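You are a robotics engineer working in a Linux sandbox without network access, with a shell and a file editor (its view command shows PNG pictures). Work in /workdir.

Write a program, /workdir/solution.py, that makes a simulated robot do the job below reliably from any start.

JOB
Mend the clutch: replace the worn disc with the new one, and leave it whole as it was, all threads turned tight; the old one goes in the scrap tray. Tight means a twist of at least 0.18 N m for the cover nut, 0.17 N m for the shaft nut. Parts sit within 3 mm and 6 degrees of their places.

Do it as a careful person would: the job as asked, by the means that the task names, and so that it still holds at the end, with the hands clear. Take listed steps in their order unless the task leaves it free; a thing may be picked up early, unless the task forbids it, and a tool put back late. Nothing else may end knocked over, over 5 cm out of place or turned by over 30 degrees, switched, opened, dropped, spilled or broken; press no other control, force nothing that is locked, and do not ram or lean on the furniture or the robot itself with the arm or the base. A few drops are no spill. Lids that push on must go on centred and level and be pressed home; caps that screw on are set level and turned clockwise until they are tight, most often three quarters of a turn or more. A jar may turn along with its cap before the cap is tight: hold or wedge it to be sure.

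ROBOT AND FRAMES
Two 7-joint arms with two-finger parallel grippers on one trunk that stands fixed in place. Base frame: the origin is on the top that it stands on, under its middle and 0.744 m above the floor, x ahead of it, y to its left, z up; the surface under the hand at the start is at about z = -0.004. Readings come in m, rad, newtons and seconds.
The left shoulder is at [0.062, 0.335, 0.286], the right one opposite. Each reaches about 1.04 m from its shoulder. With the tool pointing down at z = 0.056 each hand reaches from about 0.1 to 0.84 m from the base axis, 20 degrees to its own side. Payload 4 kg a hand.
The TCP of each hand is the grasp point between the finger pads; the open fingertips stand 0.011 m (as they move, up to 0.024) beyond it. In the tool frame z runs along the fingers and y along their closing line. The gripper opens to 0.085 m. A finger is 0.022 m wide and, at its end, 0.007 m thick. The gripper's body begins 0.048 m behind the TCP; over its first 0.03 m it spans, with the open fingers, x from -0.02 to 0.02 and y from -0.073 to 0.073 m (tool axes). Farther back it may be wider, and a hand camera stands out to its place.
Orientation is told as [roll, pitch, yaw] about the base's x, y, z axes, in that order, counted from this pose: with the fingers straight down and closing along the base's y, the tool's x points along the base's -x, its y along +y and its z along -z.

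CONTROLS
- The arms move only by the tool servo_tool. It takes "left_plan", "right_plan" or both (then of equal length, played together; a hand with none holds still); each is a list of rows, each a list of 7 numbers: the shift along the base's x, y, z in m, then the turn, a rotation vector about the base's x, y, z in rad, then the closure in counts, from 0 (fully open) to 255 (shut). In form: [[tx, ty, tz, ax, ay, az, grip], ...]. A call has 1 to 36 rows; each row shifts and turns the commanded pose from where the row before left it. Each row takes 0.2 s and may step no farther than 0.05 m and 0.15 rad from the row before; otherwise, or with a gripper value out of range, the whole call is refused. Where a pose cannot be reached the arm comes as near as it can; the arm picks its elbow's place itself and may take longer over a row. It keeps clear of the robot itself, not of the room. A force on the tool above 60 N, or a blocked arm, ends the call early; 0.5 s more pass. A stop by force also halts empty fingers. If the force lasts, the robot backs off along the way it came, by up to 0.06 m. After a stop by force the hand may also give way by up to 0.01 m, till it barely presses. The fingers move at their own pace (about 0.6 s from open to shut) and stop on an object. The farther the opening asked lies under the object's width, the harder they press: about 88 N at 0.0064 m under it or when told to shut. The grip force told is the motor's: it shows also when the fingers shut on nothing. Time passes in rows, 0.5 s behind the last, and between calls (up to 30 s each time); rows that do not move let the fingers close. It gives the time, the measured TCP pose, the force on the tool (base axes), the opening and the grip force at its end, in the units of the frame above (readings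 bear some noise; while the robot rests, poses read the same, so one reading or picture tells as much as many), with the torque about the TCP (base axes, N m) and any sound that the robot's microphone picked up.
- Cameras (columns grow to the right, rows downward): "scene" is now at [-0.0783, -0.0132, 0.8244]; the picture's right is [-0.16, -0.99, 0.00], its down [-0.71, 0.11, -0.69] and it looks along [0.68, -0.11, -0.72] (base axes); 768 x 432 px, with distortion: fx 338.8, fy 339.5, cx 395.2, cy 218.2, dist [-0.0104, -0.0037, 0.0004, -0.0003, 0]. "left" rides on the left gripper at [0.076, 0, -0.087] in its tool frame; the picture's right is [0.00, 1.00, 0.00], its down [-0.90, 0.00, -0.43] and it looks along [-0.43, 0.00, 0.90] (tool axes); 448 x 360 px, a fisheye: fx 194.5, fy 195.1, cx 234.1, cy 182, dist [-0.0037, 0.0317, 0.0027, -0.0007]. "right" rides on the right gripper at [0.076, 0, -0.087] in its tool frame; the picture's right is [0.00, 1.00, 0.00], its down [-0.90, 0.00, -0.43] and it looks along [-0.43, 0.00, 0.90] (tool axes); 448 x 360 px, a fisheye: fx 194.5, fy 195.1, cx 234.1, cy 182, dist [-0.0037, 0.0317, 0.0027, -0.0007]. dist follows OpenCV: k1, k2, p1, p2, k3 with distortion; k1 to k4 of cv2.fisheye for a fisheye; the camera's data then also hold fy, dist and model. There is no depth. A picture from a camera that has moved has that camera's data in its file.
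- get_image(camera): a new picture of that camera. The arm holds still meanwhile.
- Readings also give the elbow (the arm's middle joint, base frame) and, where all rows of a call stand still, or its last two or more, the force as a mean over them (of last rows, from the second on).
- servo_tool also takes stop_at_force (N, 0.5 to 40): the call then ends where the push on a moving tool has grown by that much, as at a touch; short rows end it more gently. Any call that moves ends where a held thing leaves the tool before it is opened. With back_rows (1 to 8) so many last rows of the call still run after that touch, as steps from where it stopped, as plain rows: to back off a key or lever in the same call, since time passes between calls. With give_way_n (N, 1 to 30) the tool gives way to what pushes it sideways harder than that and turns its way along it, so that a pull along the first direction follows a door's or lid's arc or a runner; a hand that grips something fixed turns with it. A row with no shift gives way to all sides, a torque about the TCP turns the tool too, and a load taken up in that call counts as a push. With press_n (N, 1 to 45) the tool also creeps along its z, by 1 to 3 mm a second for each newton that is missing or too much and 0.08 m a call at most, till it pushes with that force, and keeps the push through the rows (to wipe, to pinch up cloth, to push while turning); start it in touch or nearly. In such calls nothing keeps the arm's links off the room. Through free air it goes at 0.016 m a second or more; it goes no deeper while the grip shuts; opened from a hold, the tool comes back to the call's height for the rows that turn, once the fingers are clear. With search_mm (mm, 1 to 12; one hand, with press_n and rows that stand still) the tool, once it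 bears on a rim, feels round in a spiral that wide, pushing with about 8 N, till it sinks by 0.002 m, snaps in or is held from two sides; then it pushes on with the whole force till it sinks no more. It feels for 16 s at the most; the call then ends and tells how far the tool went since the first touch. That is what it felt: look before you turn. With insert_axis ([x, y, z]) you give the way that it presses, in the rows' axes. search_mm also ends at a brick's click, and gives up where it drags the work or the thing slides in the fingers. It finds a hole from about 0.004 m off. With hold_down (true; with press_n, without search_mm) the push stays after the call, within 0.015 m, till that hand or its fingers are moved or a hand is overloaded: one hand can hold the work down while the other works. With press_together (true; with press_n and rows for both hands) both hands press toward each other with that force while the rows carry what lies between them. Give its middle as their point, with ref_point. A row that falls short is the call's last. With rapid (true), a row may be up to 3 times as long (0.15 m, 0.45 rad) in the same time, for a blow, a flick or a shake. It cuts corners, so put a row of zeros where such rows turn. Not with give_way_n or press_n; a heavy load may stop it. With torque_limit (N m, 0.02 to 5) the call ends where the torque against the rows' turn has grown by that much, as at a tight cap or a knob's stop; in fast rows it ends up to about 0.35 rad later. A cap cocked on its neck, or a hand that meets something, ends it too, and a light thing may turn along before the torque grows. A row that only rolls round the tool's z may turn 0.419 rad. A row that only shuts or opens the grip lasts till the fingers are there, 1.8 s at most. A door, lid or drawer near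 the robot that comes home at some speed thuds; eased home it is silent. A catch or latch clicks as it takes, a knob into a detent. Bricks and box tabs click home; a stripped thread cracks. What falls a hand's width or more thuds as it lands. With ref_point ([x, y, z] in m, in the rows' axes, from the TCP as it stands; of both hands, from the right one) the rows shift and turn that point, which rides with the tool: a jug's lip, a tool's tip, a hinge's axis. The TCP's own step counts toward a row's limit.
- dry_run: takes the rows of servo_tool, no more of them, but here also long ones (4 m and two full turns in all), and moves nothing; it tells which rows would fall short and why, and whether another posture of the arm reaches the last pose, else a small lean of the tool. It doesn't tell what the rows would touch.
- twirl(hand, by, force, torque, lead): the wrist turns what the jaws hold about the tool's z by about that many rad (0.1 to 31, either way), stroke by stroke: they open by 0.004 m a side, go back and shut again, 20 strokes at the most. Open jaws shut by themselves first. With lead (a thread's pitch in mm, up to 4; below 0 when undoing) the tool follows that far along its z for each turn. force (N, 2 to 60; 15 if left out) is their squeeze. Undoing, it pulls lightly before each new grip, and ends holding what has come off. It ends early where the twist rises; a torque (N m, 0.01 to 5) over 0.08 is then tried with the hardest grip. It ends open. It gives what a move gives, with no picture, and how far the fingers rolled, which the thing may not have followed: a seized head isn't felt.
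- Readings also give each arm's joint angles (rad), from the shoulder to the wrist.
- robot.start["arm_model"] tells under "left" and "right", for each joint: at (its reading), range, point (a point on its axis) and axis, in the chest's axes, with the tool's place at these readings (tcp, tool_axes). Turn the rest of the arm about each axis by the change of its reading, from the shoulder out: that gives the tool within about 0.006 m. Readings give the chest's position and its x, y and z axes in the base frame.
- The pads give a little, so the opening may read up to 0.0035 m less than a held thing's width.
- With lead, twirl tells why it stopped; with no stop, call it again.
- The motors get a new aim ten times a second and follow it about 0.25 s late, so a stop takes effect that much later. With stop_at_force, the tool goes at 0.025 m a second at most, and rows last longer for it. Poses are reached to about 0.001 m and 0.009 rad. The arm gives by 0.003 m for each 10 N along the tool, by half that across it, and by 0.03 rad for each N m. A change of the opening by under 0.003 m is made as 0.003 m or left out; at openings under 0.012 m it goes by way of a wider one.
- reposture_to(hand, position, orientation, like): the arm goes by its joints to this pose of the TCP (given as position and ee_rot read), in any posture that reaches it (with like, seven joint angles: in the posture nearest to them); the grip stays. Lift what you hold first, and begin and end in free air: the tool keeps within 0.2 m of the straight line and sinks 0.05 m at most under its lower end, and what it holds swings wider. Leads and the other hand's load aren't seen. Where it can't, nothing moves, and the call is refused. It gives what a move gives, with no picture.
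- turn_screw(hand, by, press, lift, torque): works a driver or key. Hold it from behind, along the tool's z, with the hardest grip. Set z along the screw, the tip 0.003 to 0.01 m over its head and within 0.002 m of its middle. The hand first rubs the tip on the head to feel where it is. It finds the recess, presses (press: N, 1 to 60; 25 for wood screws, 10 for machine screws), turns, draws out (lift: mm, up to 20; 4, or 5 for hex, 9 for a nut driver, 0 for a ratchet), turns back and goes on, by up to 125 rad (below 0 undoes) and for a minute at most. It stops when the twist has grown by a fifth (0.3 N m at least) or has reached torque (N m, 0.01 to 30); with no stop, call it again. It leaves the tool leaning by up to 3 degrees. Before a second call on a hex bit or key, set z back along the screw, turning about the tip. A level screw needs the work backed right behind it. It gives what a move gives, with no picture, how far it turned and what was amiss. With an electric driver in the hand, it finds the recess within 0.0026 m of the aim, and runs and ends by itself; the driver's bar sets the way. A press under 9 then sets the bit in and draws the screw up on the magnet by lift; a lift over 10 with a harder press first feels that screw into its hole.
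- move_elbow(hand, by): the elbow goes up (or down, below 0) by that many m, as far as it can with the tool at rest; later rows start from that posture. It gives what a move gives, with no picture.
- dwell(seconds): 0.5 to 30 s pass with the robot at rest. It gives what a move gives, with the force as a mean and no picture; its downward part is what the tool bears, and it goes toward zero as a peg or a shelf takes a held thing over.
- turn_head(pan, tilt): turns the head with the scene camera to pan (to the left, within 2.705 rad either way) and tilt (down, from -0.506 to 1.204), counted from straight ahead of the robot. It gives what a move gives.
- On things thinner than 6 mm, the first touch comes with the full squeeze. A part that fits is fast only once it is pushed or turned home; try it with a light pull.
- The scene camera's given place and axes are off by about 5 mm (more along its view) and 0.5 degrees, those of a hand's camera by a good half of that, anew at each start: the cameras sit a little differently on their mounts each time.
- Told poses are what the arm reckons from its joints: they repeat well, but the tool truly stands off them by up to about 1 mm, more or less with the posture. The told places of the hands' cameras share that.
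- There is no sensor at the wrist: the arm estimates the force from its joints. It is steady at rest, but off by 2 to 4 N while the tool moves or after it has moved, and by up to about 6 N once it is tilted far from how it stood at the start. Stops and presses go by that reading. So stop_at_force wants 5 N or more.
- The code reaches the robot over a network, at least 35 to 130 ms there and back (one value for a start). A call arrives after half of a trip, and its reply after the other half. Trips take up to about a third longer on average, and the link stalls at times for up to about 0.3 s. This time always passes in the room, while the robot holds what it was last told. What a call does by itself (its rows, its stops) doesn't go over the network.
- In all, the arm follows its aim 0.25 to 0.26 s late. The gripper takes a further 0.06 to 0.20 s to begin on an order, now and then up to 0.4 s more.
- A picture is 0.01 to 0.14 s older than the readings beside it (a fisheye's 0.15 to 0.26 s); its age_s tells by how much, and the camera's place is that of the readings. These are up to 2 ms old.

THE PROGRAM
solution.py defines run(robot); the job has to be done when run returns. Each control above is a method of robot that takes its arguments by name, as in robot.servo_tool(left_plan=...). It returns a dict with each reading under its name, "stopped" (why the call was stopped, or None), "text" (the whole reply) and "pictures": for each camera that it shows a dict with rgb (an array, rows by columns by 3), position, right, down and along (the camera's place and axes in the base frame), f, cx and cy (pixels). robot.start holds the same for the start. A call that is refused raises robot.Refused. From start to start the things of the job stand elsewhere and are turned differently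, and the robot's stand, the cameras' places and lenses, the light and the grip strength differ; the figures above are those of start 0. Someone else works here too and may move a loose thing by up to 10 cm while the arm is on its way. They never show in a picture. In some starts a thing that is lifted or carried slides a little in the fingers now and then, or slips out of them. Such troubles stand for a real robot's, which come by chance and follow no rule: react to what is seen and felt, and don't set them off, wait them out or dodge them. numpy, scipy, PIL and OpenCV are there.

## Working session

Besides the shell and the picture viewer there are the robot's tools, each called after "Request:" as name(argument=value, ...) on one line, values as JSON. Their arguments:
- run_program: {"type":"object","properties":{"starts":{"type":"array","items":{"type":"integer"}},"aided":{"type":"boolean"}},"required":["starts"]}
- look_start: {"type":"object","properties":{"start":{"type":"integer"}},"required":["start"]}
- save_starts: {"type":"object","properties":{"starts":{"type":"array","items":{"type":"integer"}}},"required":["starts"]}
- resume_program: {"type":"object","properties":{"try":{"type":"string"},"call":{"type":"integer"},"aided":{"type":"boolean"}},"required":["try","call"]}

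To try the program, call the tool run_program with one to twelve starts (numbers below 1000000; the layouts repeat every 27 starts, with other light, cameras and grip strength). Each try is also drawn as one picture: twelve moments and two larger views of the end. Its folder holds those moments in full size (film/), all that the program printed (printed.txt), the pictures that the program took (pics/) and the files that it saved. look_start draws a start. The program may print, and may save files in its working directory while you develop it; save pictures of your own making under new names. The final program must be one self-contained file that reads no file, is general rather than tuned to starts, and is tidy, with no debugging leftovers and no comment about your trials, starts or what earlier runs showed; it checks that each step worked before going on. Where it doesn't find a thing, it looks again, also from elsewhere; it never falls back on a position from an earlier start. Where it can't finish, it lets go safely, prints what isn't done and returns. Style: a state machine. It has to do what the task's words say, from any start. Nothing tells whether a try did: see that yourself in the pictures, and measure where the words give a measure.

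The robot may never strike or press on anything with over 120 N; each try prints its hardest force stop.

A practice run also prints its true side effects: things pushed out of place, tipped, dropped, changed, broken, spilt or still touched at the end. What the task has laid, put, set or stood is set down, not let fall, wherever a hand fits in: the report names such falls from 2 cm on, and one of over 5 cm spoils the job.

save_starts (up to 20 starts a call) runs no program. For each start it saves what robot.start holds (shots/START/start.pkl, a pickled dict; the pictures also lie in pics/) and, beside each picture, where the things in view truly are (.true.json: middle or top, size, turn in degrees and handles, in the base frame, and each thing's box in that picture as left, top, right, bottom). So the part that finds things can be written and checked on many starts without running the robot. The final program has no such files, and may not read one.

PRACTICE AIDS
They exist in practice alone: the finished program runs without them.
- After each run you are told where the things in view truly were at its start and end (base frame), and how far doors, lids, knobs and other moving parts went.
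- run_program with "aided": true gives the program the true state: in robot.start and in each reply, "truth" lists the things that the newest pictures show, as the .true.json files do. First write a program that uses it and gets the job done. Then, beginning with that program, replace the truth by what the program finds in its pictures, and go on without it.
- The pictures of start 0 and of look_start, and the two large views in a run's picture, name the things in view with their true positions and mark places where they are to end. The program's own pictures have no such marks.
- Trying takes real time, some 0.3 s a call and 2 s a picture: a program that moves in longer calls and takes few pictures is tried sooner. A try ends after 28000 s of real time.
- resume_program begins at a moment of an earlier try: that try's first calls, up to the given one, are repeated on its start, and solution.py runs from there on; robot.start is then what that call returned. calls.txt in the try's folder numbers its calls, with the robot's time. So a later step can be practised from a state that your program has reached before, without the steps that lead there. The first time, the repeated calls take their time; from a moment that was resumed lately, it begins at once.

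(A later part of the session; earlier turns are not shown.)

```bash
cd /workdir && wc -l src/*.py && cat src/a_head.py src/b_vision.py
```

```text
   62 src/a_head.py
  218 src/b_vision.py
   70 src/c_room.py
  263 src/d_arm.py
   83 src/e_parts.py
  778 src/f_job.py
 1474 total
"""Mend the clutch: swap its worn disc for the new one and put it together again.

A state machine (class Job) surveys the bench, measures the clutch by sight and touch, takes it
apart, lays the worn disc in the scrap tray, fits the new one, builds the clutch up again and
turns its three nuts tight. Units are m, rad and N; places are in the robot's base frame.
"""
from dataclasses import dataclass, replace

import cv2
import numpy as np
from scipy import ndimage
from scipy.optimize import least_squares
from scipy.spatial.transform import Rotation

UP = np.array([0.0, 0.0, 1.0])

# The robot.
SHOULDERS = {"left": np.array([0.062, 0.335, 0.286]), "right": np.array([0.062, -0.335, 0.286])}
UPPER_ARM, FOREARM, WRIST_TO_TCP = 0.4208, 0.3143, 0.3095
REACH = (0.255, 0.726)          # from the shoulder to the wrist
WRIST_BEND = 1.98               # greatest angle between forearm and tool
ROLL = 2.9                      # greatest roll of the tool, either way
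FULL_OPEN, FINGER_WIDTH = 0.085, 0.022
POSTS = [(0.0, 0.0, 0.055, 1.0), (0.06, 0.33, 0.06, 0.35), (0.06, -0.33, 0.06, 0.35)]

# The clutch at its nominal size, heights above the bench; its true size is measured.
STUD_RADIUS, SHAFT_TOP, PULLEY_TOP, NUT_TOP, COVER_NUT_TOP = 0.080, 0.141, 0.128, 0.144, 0.0755
LEAN = 0.47                     # tilt of the tool that lets the shaft pass beside the palm
THREAD = 8 * 2 * np.pi          # no nut needs more turning than this
TIGHT, WELL_TIGHT = 0.18, 0.35  # the twist that the job asks, and the one aimed at, as the reading is coarse

# The bench.
CLUTTER_TOP = 0.28              # the bench is mapped up to this height
SAFE_HEIGHT = 0.42              # of a hand that passes over everything
GOOD_CLEARANCE = 0.03


class Trouble(Exception):
    """A step did not work."""


def unit(angle):
    """Level unit vectors at the given angles."""
    angle = np.asarray(angle, float)
    return np.stack([np.cos(angle), np.sin(angle), np.zeros_like(angle)], -1)


def apart(a, b):
    """Level distance between points."""
    return np.linalg.norm(np.asarray(a)[..., :2] - np.asarray(b)[..., :2], axis=-1)


def level_grid(centre, half_x, half_y, step):
    """Points on a level rectangle around centre."""
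    x, y = (np.arange(-round(h / step), round(h / step) + 1) * step for h in (half_x, half_y))
    return np.stack(np.meshgrid(x, y, [0.0], indexing="ij"), -1)[:, :, 0] + centre


def finger_tip(opening):
    """How far the finger tips stand beyond the TCP."""
    return np.sqrt(0.0575 ** 2 - (0.037 - (FULL_OPEN - opening) / 2) ** 2) - 0.033


# ---------------------------------------------------------------------------------- pictures

BENCH_GRID = level_grid([0.5, 0.0, 0.0], 0.5, 0.8, 0.01)


class View:
    """One picture with its camera, and its colours told relative to the bench's green."""

    def __init__(self, picture):
        self.lens = picture
        self.mount(np.eye(3), np.zeros(6))
        rgb = picture["rgb"].astype(np.float32)
        self.sharp = np.log(cv2.GaussianBlur(rgb, (0, 0), 0.6) + 12)
        red, green, blue = np.moveaxis(np.log(cv2.GaussianBlur(rgb, (0, 0), 1.2) + 2), -1, 0)
        self.tone = np.dstack([red - green, blue - green, (red + green + blue) / 3])
        self.seen = np.ones(rgb.shape[:2], np.uint8)
        self.masks = {}

    def mount(self, tool, error):
        """Places the camera where it is told to be, but for a shift and a turn in the tool's axes."""
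        told = np.array([self.lens["right"], self.lens["down"], self.lens["along"]], float)
        self.tool = tool
        self.origin = self.lens["position"] + tool @ error[:3]
        self.axes = told @ Rotation.from_rotvec(tool @ error[3:]).as_matrix().T

    def project(self, points):
        x, y, z = np.moveaxis((points - self.origin) @ self.axes.T, -1, 0)
        lens, k = self.lens, self.lens["dist"]
        if lens["model"] == "fisheye":
            r = np.maximum(np.hypot(x, y), 1e-9)
            angle = np.minimum(np.arctan2(r, z), 1.6)
            gain = angle * np.polyval([*k[::-1], 1], angle ** 2) / r
        else:
            z = np.maximum(z, 0.5 * np.hypot(x, y) + 1e-9)
            gain = np.polyval([k[4], k[1], k[0], 1], (x * x + y * y) / (z * z)) / z
        return np.stack([lens["cx"] + lens["f"] * x * gain, lens["cy"] + lens["fy"] * y * gain], -1)

    def sample(self, image, points):
        """The image's values where the points appear; zero outside of it."""
        pixels = self.project(points).astype(np.float32).reshape(-1, points.shape[-2], 2)
        values = cv2.remap(image, pixels, None, cv2.INTER_LINEAR)
        return values.reshape(points.shape[:-1] + image.shape[2:])

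    def hide_fingers(self, tcp, opening):
        """Leaves out what the camera's own gripper covers."""
        for side in (-1, 1):
            outline = [(opening / 2, finger_tip(opening)), (opening / 2 + 0.011, finger_tip(opening)),
                       (opening / 2 + 0.022, -0.015), (0.07, -0.055), (0.0, -0.055)]
            corners = [(x, side * y, z) for x in (-0.014, 0.016) for y, z in outline]
            pixels = self.project(tcp + np.array(corners) @ self.tool.T).astype(np.int32)
            cv2.fillConvexPoly(self.seen, cv2.convexHull(pixels), 0)

    def name_colours(self, green):
        """Sorts the pixels by colour, given the tone that the bench has in this camera."""
        a, b, light = np.moveaxis(self.tone - green, -1, 0)
        lit = (self.tone[..., 2] > 2.6) & (self.seen > 0)
        bench = (a + b < 0.08) & (a + b > -0.3) & (abs(a - b) < 0.14) & (light > -1.5) & (light < 1.0)
        strength, hue = np.hypot(a - 0.09, b - 0.1), np.degrees(np.arctan2(b - 0.1, a - 0.09))
        amber = (strength > 0.2) & (hue > -105) & (hue < -32) & ~bench
        masks = {"bench": bench,
                 "surely bench": bench & (cv2.GaussianBlur((a + b - 0.035) * bench, (0, 0), 3) < 0),
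                 "red": (strength > 0.3) & (hue > -32) & (hue < 35),
                 "amber": amber,
                 "yellow": amber & (hue < -55) & (light > -0.55),
                 "blue": (strength > 0.22) & (hue > 70) & (hue < 170),
                 "grey": (strength < 0.35) & ~bench}
        self.masks = {name: (mask & lit).astype(np.float32) for name, mask in masks.items()}

    def bare_bench(self, tape):
        """The pixels that show the bench or the tape on it."""
        taped = np.zeros_like(self.seen)
        for point, pixel in zip(tape, self.project(tape).round().astype(int).tolist()):
            cv2.circle(taped, pixel, int(0.012 * self.lens["f"] / np.linalg.norm(point - self.origin)) + 4, 1, -1)
        taped &= cv2.dilate(self.masks["amber"], np.ones((5, 5))) > 0
        return taped | (self.masks["surely bench"] > 0)

    def edge_strength(self, centres, circles):
        """How well circles (radius, height) around each centre lie on edges of the picture."""
        outward = unit(np.linspace(0, 2 * np.pi, 36, endpoint=False))
        pixel = np.linalg.norm(centres.reshape(-1, 3)[0] - self.origin) / self.lens["f"]
        total = 0.0
        for radius, height in circles:
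            inner, outer = (self.sample(self.sharp, centres[..., None, :] + height * UP + r * outward)
                            for r in (radius - 0.8 * pixel, radius + 0.8 * pixel))
            step = np.linalg.norm(outer - inner, axis=-1)
            total = total + (step / (step + 0.5)).mean(-1)
        return total / len(circles)

    def fit_circles(self, guess, circles, reach):
        """The centre within reach of guess, and as high, where the circles fit best."""
        for half, step in ((reach, 0.0008), (0.001, 0.0001)):
            centres = level_grid(guess, half, half, step).reshape(-1, 3)
            guess = centres[self.edge_strength(centres, circles).argmax()]
        return guess


def bench_tone(views):
    """The tone of the bench in one camera: the greenest of the colours that cover much of it."""
    tones = np.concatenate([view.sample(view.tone, BENCH_GRID).reshape(-1, 3) for view in views])
    tones = tones[tones[:, 2] > 3.4]
    counts, edges, _ = np.histogram2d(*tones[:, :2].T, bins=60, range=[(-0.6, 0.3)] * 2)
    counts = ndimage.gaussian_filter(counts, 1)
    peaks = np.argwhere((counts == ndimage.maximum_filter(counts, 5)) & (counts > 0.2 * counts.max()))
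    tone = edges[peaks[peaks.sum(1).argmin()]] + (edges[1] - edges[0]) / 2
    for _ in range(3):
        green = np.median(tones[apart(tones, tone) < 0.04], axis=0)
        tone = green[:2]
    return green


def match_rings(views, rings, grid, allowed=True):
    """At which allowed point of a level grid a pattern shows best in the two best views: (place, score).

    The pattern is a list of rings (colour, weight, inner radius, outer radius, height).
    """
    step = apart(grid[0, 0], grid[0, 1])
    scores = np.zeros((len(views),) + grid.shape[:2], np.float32)
    for colour, weight, inner, outer, height in rings:
        radii = apart(level_grid(np.zeros(3), outer, outer, step), np.zeros(3))
        kernel = ((radii >= inner) & (radii <= outer)).astype(np.float32)
        for score, view in zip(scores, views):
            shown = view.sample(view.masks[colour], grid + height * UP)
            score += weight * cv2.filter2D(shown, -1, kernel / kernel.sum(), borderType=cv2.BORDER_CONSTANT)
    total = np.where(allowed, np.sort(scores, axis=0)[-2:].mean(0), -1)
    return grid.reshape(-1, 3)[total.argmax()], float(total.max())


CLUTCH_RINGS = [("red", 0.7, 0.003, 0.012, 0.136), ("red", -1.0, 0.022, 0.04, 0.136),
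                ("grey", 0.3, 0.03, 0.055, 0.06), ("amber", -0.5, 0.0, 0.045, 0.1),
                ("bench", -0.5, 0.0, 0.05, 0.06), ("bench", 0.3, 0.11, 0.14, 0.0)]
SHAFT_NUT_FACE, COVER_NUT_FACE = [(0.0153, 0.0), (0.0042, 0.0)], [(0.0124, 0.0), (0.003, 0.0)]
TRAY_RINGS = [("red", 1.0, 0.0, 0.066, 0.01), ("red", -1.0, 0.105, 0.125, 0.01)]


@dataclass
class Tray:
    """The scrap tray: a red square."""

    middle: np.ndarray
    side: float = 0.15
    yaw: float = 0.0

    def gap(self, points):
        """The level distance from its edge, negative inside."""
        outside = abs((points - self.middle) @ Rotation.from_rotvec(self.yaw * UP).as_matrix())[..., :2] - self.side / 2
        return np.linalg.norm(np.maximum(outside, 0), axis=-1) + np.minimum(outside.max(-1), 0)


def fit_tray(view, guess, sides):
    """The tray near guess, if it shows. What is hidden counts neither way."""
    evidence, step = view.masks["red"] - view.masks["bench"], 0.002
    square = level_grid(np.zeros(3), 0.21, 0.21, step)
    area, tray = 0.0, Tray(guess)
    for yaw in np.radians(np.arange(0, 90, 5)):
        grid = square @ Rotation.from_rotvec(yaw * UP).as_matrix().T + guess
        shown = view.sample(evidence, grid + 0.014 * UP)
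        for side in sides:
            cells = int(side / step) | 1
            sums = cv2.boxFilter(shown, -1, (cells, cells), normalize=False, borderType=cv2.BORDER_CONSTANT)
            if sums.max() > area:
                area, tray = sums.max(), Tray(grid.reshape(-1, 3)[sums.argmax()], side, yaw)
    return tray if area * step ** 2 > 0.12 * tray.side ** 2 else None


def lies_in_tray(view, disc):
    """Whether there is red and no bench all around a disc."""
    around = disc.place + 0.01 * UP + (disc.radius + 0.009) * unit(np.radians(np.arange(0, 360, 5)))
    return view.sample(view.masks["red"], around).mean() > 0.4 and view.sample(view.masks["bench"], around).mean() < 0.1


def shows_sleeve(view, nut):
    """Whether a cover nut's brass sleeve points up."""
    middle = level_grid(nut.place + 0.8 * nut.height * UP, 0.006, 0.006, 0.001)
    return view.sample(view.masks["amber"], middle).mean() > 0.25


def find_studs(views, axis):
    """The two cover nuts' tops, as first guesses, from views of the clutch around the shaft nut's top."""
    spokes = np.arange(0.88, 1.08, 0.01)[:, None, None] * unit(np.radians(np.arange(0, 180, 1.0)))
    sizes = np.linalg.norm(spokes, axis=-1, keepdims=True)
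    pairs = axis + sizes * (COVER_NUT_TOP - NUT_TOP) * UP + STUD_RADIUS * np.stack([spokes, -spokes])
    score = sum(view.edge_strength(pairs, COVER_NUT_FACE) for view in views).sum(0)
    return pairs.reshape(2, -1, 3)[:, score.argmax()]


def adjust(views, points, faces, reach):
    """Fits points (tops of round faces) and the camera's error to views from one hand's camera.

    Returns the points, the error, and by how many pixels the middling sighting is still off.
    """
    pixels = np.array([[view.project(view.fit_circles(point, face, reach)) for point, face in zip(points, faces)]
                       for view in views])

    def misfit(unknowns):
        for view in views:
            view.mount(view.tool, unknowns[:6])
        off = np.array([view.project(unknowns[6:].reshape(-1, 3)) for view in views]) - pixels
        return np.concatenate([off.ravel() / 0.4, unknowns[:3] / 0.004, unknowns[3:6] / 0.007])

    fit = least_squares(misfit, np.concatenate([np.zeros(6), np.ravel(points)]), loss="soft_l1", x_scale=0.001)
    return fit.x[6:].reshape(-1, 3), fit.x[:6], 0.4 * np.median(abs(misfit(fit.x)[:-6]))


def find_ears(view, place, cover):
    """The level direction in which the ears of the cover at place point."""
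    angles = np.radians(np.arange(0, 180, 1.0))
    radii = np.linspace(cover.skirt + 0.005, cover.ears - 0.003, 6)
    points = place + SKIRT * UP + np.concatenate([radii, -radii])[:, None] * unit(angles)[:, None]
    return angles[ndimage.gaussian_filter1d(view.sample(view.masks["grey"], points).mean(1), 4, mode="wrap").argmax()]


def find_ear_holes(view, place, angle, size):
    """The direction of the line through the holes in the cover's ears, which is near angle."""
    a, b = (view.fit_circles(place + SKIRT * UP + way * STUD_RADIUS * size * unit(angle), [(0.0038 * size, 0.0)], 0.006)
            for way in (-1, 1))
    return angle + np.arcsin(np.cross(unit(angle), b - a)[2] / apart(a, b))
```

```bash
cd /workdir && cat src/c_room.py src/d_arm.py src/e_parts.py
```

```text
# ---------------------------------------------------------------------------------- the bench

class Room:
    """What stands on the bench: all space through which no camera has seen the bench's green."""

    CELL = 0.01

    def __init__(self, views, known):
        """Known are the things (place, radius) that are kept track of by themselves."""
        self.floor = level_grid([0.5, 0.0, 0.0], 0.65, 0.95, self.CELL)
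        heights = np.arange(0.0, CLUTTER_TOP + 0.001, self.CELL)
        solid = np.ones((len(heights),) + self.floor.shape[:2], bool)
        tape = self.find_tape(views)
        for view in views:
            margin = cv2.distanceTransform(view.bare_bench(tape), cv2.DIST_L2, 3)
            for layer, height in zip(solid, heights):
                points = self.floor + height * UP
                distance = np.linalg.norm(points - view.origin, axis=-1)
                layer &= (view.sample(margin, points) - 1) * distance / view.lens["f"] < 0.002 + 0.006 * distance

        green = ndimage.binary_opening(~solid[0], iterations=2)
        bench = np.zeros(green.shape, np.uint8)
        cv2.fillConvexPoly(bench, cv2.convexHull(cv2.findNonZero(green.astype(np.uint8))), 1)
        bench = ndimage.binary_erosion(bench, iterations=2)
        clutter = np.all([apart(self.floor, place) > radius for place, radius in known], axis=0)
        footed = ndimage.binary_dilation(solid[:5].all(0) & bench & clutter, iterations=2)
        self.top = (solid * heights[:, None, None]).max(0) * (footed & clutter)
        layers = np.arange(0.0, CLUTTER_TOP + 0.15, self.CELL)[:, None, None]
        self.distance = ndimage.distance_transform_edt((layers > self.top) | (self.top == 0)) * self.CELL
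        self.bare = ndimage.distance_transform_edt(~(solid[0] & clutter) & bench) * self.CELL

    def find_tape(self, views):
        """The points of the lines that are taped on the bench: amber, long, and green on both sides."""
        amber, green = (sum(view.sample(view.masks[colour], self.floor) for view in views)
                        for colour in ("amber", "surely bench"))
        narrow = ndimage.binary_closing(green > 0.5, np.ones((5, 5))) & (amber > 1.2 + 1.5 * green)
        strips, _ = ndimage.label(narrow, np.ones((3, 3)))
        long = [max(side.stop - side.start for side in box) > 24 for box in ndimage.find_objects(strips)]
        return self.floor[np.array([False, *long])[strips]]

    def cells(self, points):
        return np.moveaxis((points - self.floor[0, 0]) / self.CELL, -1, 0)

    def gap(self, points):
        """The distance from each point to the nearest thing in the map."""
        x, y, z = self.cells(points)
        return ndimage.map_coordinates(self.distance, [z, x, y], order=1, mode="nearest")

    def clearance(self, arm, poses, columns, load=None):
        """The least gap between the arm at each pose and the map or the columns (x, y, radius, top).

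        It is -1 where a pose is out of reach. The load is given by its radius and its depth under the TCP.
        """
        centres, radii, reached = arm.balls(poses)
        if load:
            rim = np.vstack([share * load[0] * unit(np.arange(10) * np.pi / 5) for share in (0.4, 1)])
            centres = np.concatenate([centres, poses[..., None, :3] + rim - load[1] * UP], -2)
            radii = np.concatenate([radii, np.zeros(len(rim))])
        gap = self.gap(centres)
        for x, y, radius, top in columns:
            beside, above = apart(centres, (x, y)) - radius, centres[..., 2] - top
            gap = np.minimum(gap, np.where(np.minimum(beside, above) > 0, np.hypot(beside, above),
                                           np.maximum(beside, above)))
        return np.where(reached, (gap - radii).min(-1), -1.0)

    def free_radius(self, points):
        """How far the bench is bare around each point."""
        return ndimage.map_coordinates(self.bare, self.cells(points)[:2], order=1)


# ---------------------------------------------------------------------------------- the arms
# A pose is [x, y, z, heading, tilt, roll] of the TCP: the fingers lean by tilt toward heading,
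# and with no roll the hand's camera is on that side. More roll is counter-clockwise from above.

DOWN = np.diag([-1.0, 1.0, -1.0])
HAND_BALLS = np.array([(0, 0, -0.31, 0.048), (0, 0, -0.26, 0.042), (0, 0, -0.21, 0.04),
                       (0, 0, -0.16, 0.042), (0, 0, -0.11, 0.04), (0.076, 0, -0.087, 0.026),
                       (0, 0.045, -0.06, 0.028), (0, -0.045, -0.06, 0.028),
                       (0, 0.025, 0.0, 0.022), (0, -0.025, 0.0, 0.022)])


def tool_axes(poses):
    angles = np.stack([np.pi + poses[..., 5], -poses[..., 4], poses[..., 3]], -1)
    turns = Rotation.from_euler("zyz", angles.reshape(-1, 3)).as_matrix()
    return (turns @ DOWN).reshape(poses.shape[:-1] + (3, 3))


def finger_line(poses):
    return unit(poses[..., 3]) * np.sin(poses[..., 4:5]) - UP * np.cos(poses[..., 4:5])


def changed(pose, rise=0.0, roll=0.0):
    return pose + np.array([0, 0, rise, 0, 0, roll])


def rolled(pose, roll):
    return changed(pose, roll=roll - pose[5])


class Slipped(Trouble):
    """What the hand held has left it."""


class Missing(Trouble):
    """A part is not where it was thought to be."""


class Arm:
    """One arm: its geometry, and its moves with checks on how they went."""

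    def __init__(self, robot, side):
        self.robot, self.side, self.shoulder = robot, side, SHOULDERS[side]
        self.reply = robot.start
        self.aim, self.aim_axes = self.tcp, self.axes       # what the robot was last told
        self.pose = None
        self.opening = FULL_OPEN
        self.load = None                                    # width of what the fingers hold
        self.camera_error = np.zeros(6)                     # shift and turn, in the tool's axes

    def reading(self, name):
        return np.array(self.reply[f"{self.side}_{name}"], float)

    @property
    def tcp(self):
        return self.reading("position")

    @property
    def axes(self):
        return Rotation.from_euler("xyz", self.reading("ee_rot")).as_matrix() @ DOWN

    def azimuth(self, points):
        line = np.asarray(points)[..., :3] - self.shoulder
        return np.arctan2(line[..., 1], line[..., 0])

    def facing(self, tcp, tilt=0.0):
        return np.array([*tcp, self.azimuth(tcp), tilt, 0.0])

    def viewpoint(self, place):
        """A pose above all clutter from which the hand's camera sees a place."""
        distance = max(apart(place, self.shoulder), 0.3)
        tcp = self.shoulder * [1, 1, 0] + distance * unit(self.azimuth(place)) + 0.36 * UP
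        return self.drawn_in(self.facing(tcp, np.clip(distance - 0.15, 0.0, 0.6)))

    # Geometry, with the elbow up.

    def balls(self, poses):
        """Balls that enclose arm and hand (centres, radii), and whether each pose can be reached."""
        axes = tool_axes(poses)
        wrist = poses[..., :3] - WRIST_TO_TCP * axes[..., 2]
        span = np.linalg.norm(wrist - self.shoulder, axis=-1, keepdims=True)
        along = (wrist - self.shoulder) / span
        across = UP - along * along[..., 2:]
        across /= np.linalg.norm(across, axis=-1, keepdims=True)
        foot = (UPPER_ARM ** 2 - FOREARM ** 2 + span ** 2) / (2 * span)
        elbow = self.shoulder + foot * along + np.sqrt(np.maximum(UPPER_ARM ** 2 - foot ** 2, 0)) * across
        straight = ((wrist - elbow) * axes[..., 2]).sum(-1) > FOREARM * np.cos(WRIST_BEND)
        ahead = abs(self.azimuth(wrist)) < 1.9
        reached = (span[..., 0] > REACH[0]) & (span[..., 0] < REACH[1] + 1e-4) & straight & ahead
        links = [self.shoulder + t * (elbow - self.shoulder) for t in (0.55, 0.7, 0.85, 1.0)]
        links += [elbow + t * (wrist - elbow) for t in np.arange(1, 8) / 8]
        hand = poses[..., None, :3] + HAND_BALLS[:, :3] @ np.swapaxes(axes, -1, -2)
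        radii = np.concatenate([[0.048] * 4, np.linspace(0.047, 0.04, 7), HAND_BALLS[:, 3]])
        return np.concatenate([np.stack(links, -2), hand], -2), radii, reached

    def to_polar(self, pose):
        """The pose with x and y replaced by the wrist's distance and azimuth from the shoulder."""
        wrist = pose[..., :3] - WRIST_TO_TCP * finger_line(pose)
        return np.concatenate([np.stack([apart(wrist, self.shoulder), self.azimuth(wrist)], -1), pose[..., 2:]], -1)

    def from_polar(self, polar):
        """The reverse of to_polar, with the hand drawn in where it would be out of reach."""
        hand = WRIST_TO_TCP * finger_line(polar)
        rise = polar[..., 2] - hand[..., 2] - self.shoulder[2]
        lean = np.arctan2((hand * unit(polar[..., 1])).sum(-1), -hand[..., 2])
        slope = WRIST_BEND - 0.02 - np.pi / 2 + lean            # the forearm's steepest
        bent = FOREARM * np.cos(slope) + np.sqrt(np.maximum(UPPER_ARM ** 2 - (rise - FOREARM * np.sin(slope)) ** 2, 0))
        stretched = np.sqrt(np.maximum(REACH[1] ** 2 - rise ** 2, 0))
        radius = np.minimum(polar[..., 0], np.where(rise > REACH[1] * np.sin(slope), np.minimum(bent, stretched), stretched))
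        tcp = self.shoulder + radius[..., None] * unit(polar[..., 1]) + hand
        return np.concatenate([tcp[..., :2], polar[..., 2:]], -1)

    def drawn_in(self, pose):
        return self.from_polar(self.to_polar(pose))

    def legs(self, goal, height):
        """The way to goal by rising to height, swinging across and sinking: up to three runs of poses."""
        start, end = self.to_polar(self.pose), self.to_polar(goal)
        corners = [start, changed(start, height - start[2]), changed(end, height - end[2]), end]
        legs = []
        for a, b in zip(corners, corners[1:]):
            for count in range(2, 200):
                leg = self.from_polar(np.linspace(a, b, count + 1))
                shift, turn = self.steps(leg[:, :3], tool_axes(leg))
                if (np.linalg.norm(shift, axis=1).max() < 0.04 and np.linalg.norm(turn, axis=1).max() < 0.13
                        and abs(a - b)[3:].max() < 0.2 * count):
                    break
            if abs(a - b).max() > 1e-4:
                legs.append(leg[1:])
        return legs

    @staticmethod
    def steps(places, axes):
        turns = axes[1:] @ np.swapaxes(axes[:-1], 1, 2)
        return np.diff(places, axis=0), Rotation.from_matrix(turns).as_rotvec()

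    # Moves.

    def send(self, shifts, turns, **options):
        """Plays rows. Returns whether they were cut short."""
        closure = float(np.clip(255 * (1 - self.opening / FULL_OPEN), 0, 255))
        for first in range(0, len(shifts), 36):
            rows = np.hstack([shifts, turns])[first:first + 36]
            plan = [[*map(float, row), closure] for row in rows]
            self.reply = self.robot.servo_tool(**{f"{self.side}_plan": plan}, **options)
            self.aim = self.aim + rows[:, :3].sum(0)
            for row in rows:
                self.aim_axes = Rotation.from_rotvec(row[3:]).as_matrix() @ self.aim_axes
            short = bool(self.reply["stopped"]) or np.linalg.norm(self.aim - self.tcp) > 0.008
            short = short or ("leant on" in self.reply["text"] and rows[:, 2].sum() < 0)
            if self.load and not self.holds(self.load):
                self.load = None
                self.take_stock()
                raise Slipped("it slipped out of the fingers")
            if short or "press_n" in options:
                self.take_stock("stop_at_force" in options)
                return short
        return False

    def take_stock(self, height_only=False):
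        """After a stop the robot's aim is where the tool has got to."""
        if height_only:
            self.aim[2] = self.pose[2] = self.tcp[2]
            return
        self.aim, self.aim_axes = self.tcp, self.axes
        if self.pose is not None:
            unrolled = tool_axes(changed(self.pose, roll=-self.pose[5])).T @ self.axes
            self.pose = np.array([*self.tcp, *self.pose[3:5], np.arctan2(-unrolled[1, 0], unrolled[0, 0])])

    def follow(self, poses):
        """Goes through poses in free air. The robot's aim drifts, so our note of it is drawn toward the tool."""
        self.pose = poses[-1].copy()
        steps = self.steps(np.vstack([self.aim, poses[:, :3]]), np.vstack([[self.aim_axes], tool_axes(poses)]))
        if self.send(*steps):
            raise Trouble(f"the {self.side} arm could not go on")
        shift, turn = self.steps(np.array([self.aim, self.tcp]), np.array([self.aim_axes, self.axes]))
        self.aim = self.aim + shift[0] * [0.25, 0.25, 0.5]
        self.aim_axes = Rotation.from_rotvec(0.25 * turn[0]).as_matrix() @ self.aim_axes

    def line(self, pose, step=0.035):
        count = max(np.linalg.norm(pose[:3] - self.pose[:3]) / step, abs(pose - self.pose)[3:].sum() / 0.12)
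        self.follow(np.linspace(self.pose, pose, int(count) + 2)[1:])

    def nudge(self, rise):
        """Pulls or pushes lightly, as the arm gives."""
        self.pose = changed(self.pose, rise)
        self.send([rise * UP], np.zeros((1, 3)))

    def creep(self, height, force=7.0):
        """Goes gently straight up or down to height. Returns whether it met something."""
        rise = height - self.pose[2]
        count = min(int(abs(rise) / 0.005) + 1, 36)
        self.pose = changed(self.pose, rise)
        return self.send(np.tile(UP * rise / count, (count, 1)), np.zeros((count, 3)), stop_at_force=force)

    def feel_for_hole(self):
        self.wait(rows=2, press_n=8, search_mm=4, insert_axis=[0, 0, -1])

    def roll(self, angle, rise=0.0, step=0.2):
        """Rolls an upright hand about its own axis, slowly enough for the wrist to do it alone."""
        count = int(abs(angle) / step) + 1
        axis = np.tile(-self.aim_axes[:, 2] / count, (count, 1))
        self.pose = changed(self.pose, rise, angle)
        if self.send(axis * rise, axis * angle):
            raise Trouble(f"the {self.side} hand could not turn")

    def wait(self, rows=1, **options):
        return self.send(np.zeros((rows, 3)), np.zeros((rows, 3)), **options)

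    def open(self, opening):
        self.load, self.opening = None, min(opening, FULL_OPEN)
        self.wait()

    def grip(self, width, squeeze):
        """Shuts on a thing of that width. The more squeeze, the harder."""
        self.opening = width - squeeze
        for _ in range(2):
            self.wait()
            if self.holds(width):
                return
        raise Missing("the fingers did not find it")

    def holds(self, width):
        return self.reading("finger_force") > 5 and -0.0042 < self.reading("opening") - width < 0.004

    def raise_elbow(self):
        """Puts the elbow back on top if it has drifted aside."""
        if np.linalg.norm(self.balls(self.pose)[0][3] - self.reading("elbow")) > 0.045:
            self.reply = self.robot.move_elbow(hand=self.side, by=0.2)

    @property
    def twisted(self):
        """Whether the upper arm has turned round, which leaves the shoulder little play."""
        return abs(self.reading("joint angles")[2]) > 1.3

    def rise(self):
        """Straight up above all clutter, from wherever the arm starts."""
        rise = max(SAFE_HEIGHT - self.tcp[2], 0.0)
        count = int(rise / 0.04) + 2
        self.send(np.tile(UP * rise / count, (count, 1)), np.zeros((count, 3)))

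    def unfold(self, pose):
        """Goes through free air into the elbow-up posture at pose."""
        x, y, z = pose[:3] - WRIST_TO_TCP * finger_line(pose) - self.shoulder
        span = np.linalg.norm([x, y, z])
        elbow = np.arccos((span ** 2 - UPPER_ARM ** 2 - FOREARM ** 2) / (2 * UPPER_ARM * FOREARM))
        lift = np.arccos(z / span) - np.arctan2(FOREARM * np.sin(elbow), UPPER_ARM + FOREARM * np.cos(elbow))
        swing = np.arctan2(y, x) * (1 if self.side == "right" else -1)
        joints = [swing, lift, 0, elbow, 0, np.pi - pose[4] - lift - elbow, 0]
        self.reply = self.robot.reposture_to(
            hand=self.side, position=pose[:3].tolist(), like=[float(q) for q in joints],
            orientation=Rotation.from_matrix(tool_axes(pose) @ DOWN).as_euler("xyz").tolist())
        self.pose = pose.copy()
        self.take_stock()

    def look(self):
        """A picture from the hand's camera, placed with what is known of the camera's error."""
        self.wait()
        view = View(self.robot.get_image(camera=self.side)["pictures"][self.side])
        view.mount(self.axes, self.camera_error)
        view.hide_fingers(self.tcp, self.reading("opening"))
        return view


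# ---------------------------------------------------------------------------------- the parts

@dataclass(eq=False)
class Part:
    """A round part. Heights count from its foot, and a place is the middle of its foot."""

    name: str
    colour: str
    seat: float                 # height of its foot above the bench when it is fitted
    height: float
    width: float                # of its top, where the fingers take it
    bore: float                 # radius
    floor: float                # the fingers stay above this height
    skirt: float = 0.0          # radius of its lower part, if that is not as wide as its top
    ears: float = 0.0           # how far ears stand out from its axis
    slack: float = 0.006        # it is in place when it has sunk to within this of its seat
    tilt: float = 0.0           # of the tool, to take it off or to fit it
    pitch: float = 0.0
    state: str = "fitted"       # or askew (on the clutch, but not right), started, held, loose, lost, scrapped
    home: np.ndarray = None
    place: np.ndarray = None
    spot: np.ndarray = None     # room on the bench that is kept for it

    def scaled(self, size):
        lengths = ("seat", "height", "width", "bore", "floor", "skirt", "ears", "slack")
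        return replace(self, **{name: size * getattr(self, name) for name in lengths})

    @property
    def radius(self):
        return max(self.width / 2, self.skirt)

    @property
    def extent(self):
        return max(self.radius, self.ears)

    @property
    def flared(self):
        return bool(self.skirt > self.width / 2)

    @property
    def on_its_head(self):
        return self.flared and self.pitch > 0

    def note_turned_over(self):
        self.width, self.skirt = 2 * self.skirt, self.width / 2

    @property
    def circles(self):
        """The round edges that show from above, as (radius, height)."""
        return [(self.width / 2, self.height), (self.bore, self.height)] + [(self.skirt, SKIRT)] * self.flared

    @property
    def rings(self):
        """The pattern that it makes when it stands on the bench, on its tape or in the tray."""
        inner, height = (self.skirt / 2, SKIRT) if self.flared else (self.bore - 0.001, 0.7 * self.height)
        face, around = (inner, 0.9 * self.radius, height), (self.radius + 0.007, self.radius + 0.016, height)
        rings = [(self.colour, 0.5, *face)]
        for ground in {"bench", "red"} - {self.colour}:
            rings += [(ground, -1.0, *face), (ground, 0.7, *around)]
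        return rings + [("yellow", -0.6, 0.0, 0.5 * self.bore, self.height)] * (self.colour == "amber")

    def grasp(self, places, headings, tilt):
        """The poses in which the fingers hold it at places."""
        poses = np.zeros(np.shape(headings) + (6,))
        poses[..., 3], poses[..., 4] = headings, tilt
        beyond = np.sign(tilt) * max(0.003, 0.0064 * abs(tilt))
        tips = places + UP * (self.floor + FINGER_WIDTH / 2 * abs(np.sin(tilt))) + beyond * unit(headings)
        poses[..., :3] = tips - finger_tip(self.width) * finger_line(poses)
        return poses


SKIRT = 0.006                   # thickness of the discs' flanges and of the cover's edge
COVER_NUT = Part("cover nut", "grey", 0.0545, 0.021, 0.026, 0.003, 0.0115, skirt=0.0074, slack=0.0085, pitch=0.001)
NEW_DISC = Part("new disc", "amber", 0.036, 0.022, 0.032, 0.008, 0.008, skirt=0.047, tilt=LEAN, state="loose")
STACK = [Part("shaft nut", "red", 0.128, 0.016, 0.032, 0.0043, 0.004, slack=0.0108, pitch=0.00125),
         Part("pulley", "grey", 0.110, 0.018, 0.058, 0.008, 0.004, tilt=0.3),
         Part("spacer", "amber", 0.098, 0.012, 0.028, 0.008, 0.002, tilt=0.3),
         COVER_NUT, COVER_NUT,
         Part("cover", "grey", 0.048, 0.050, 0.0436, 0.008, 0.040, skirt=0.062, ears=0.091, slack=0.003),
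         Part("spring", "blue", 0.058, 0.018, 0.026, 0.0102, 0.002, tilt=LEAN),
         replace(NEW_DISC, name="worn disc", colour="grey", state="fitted")]
```

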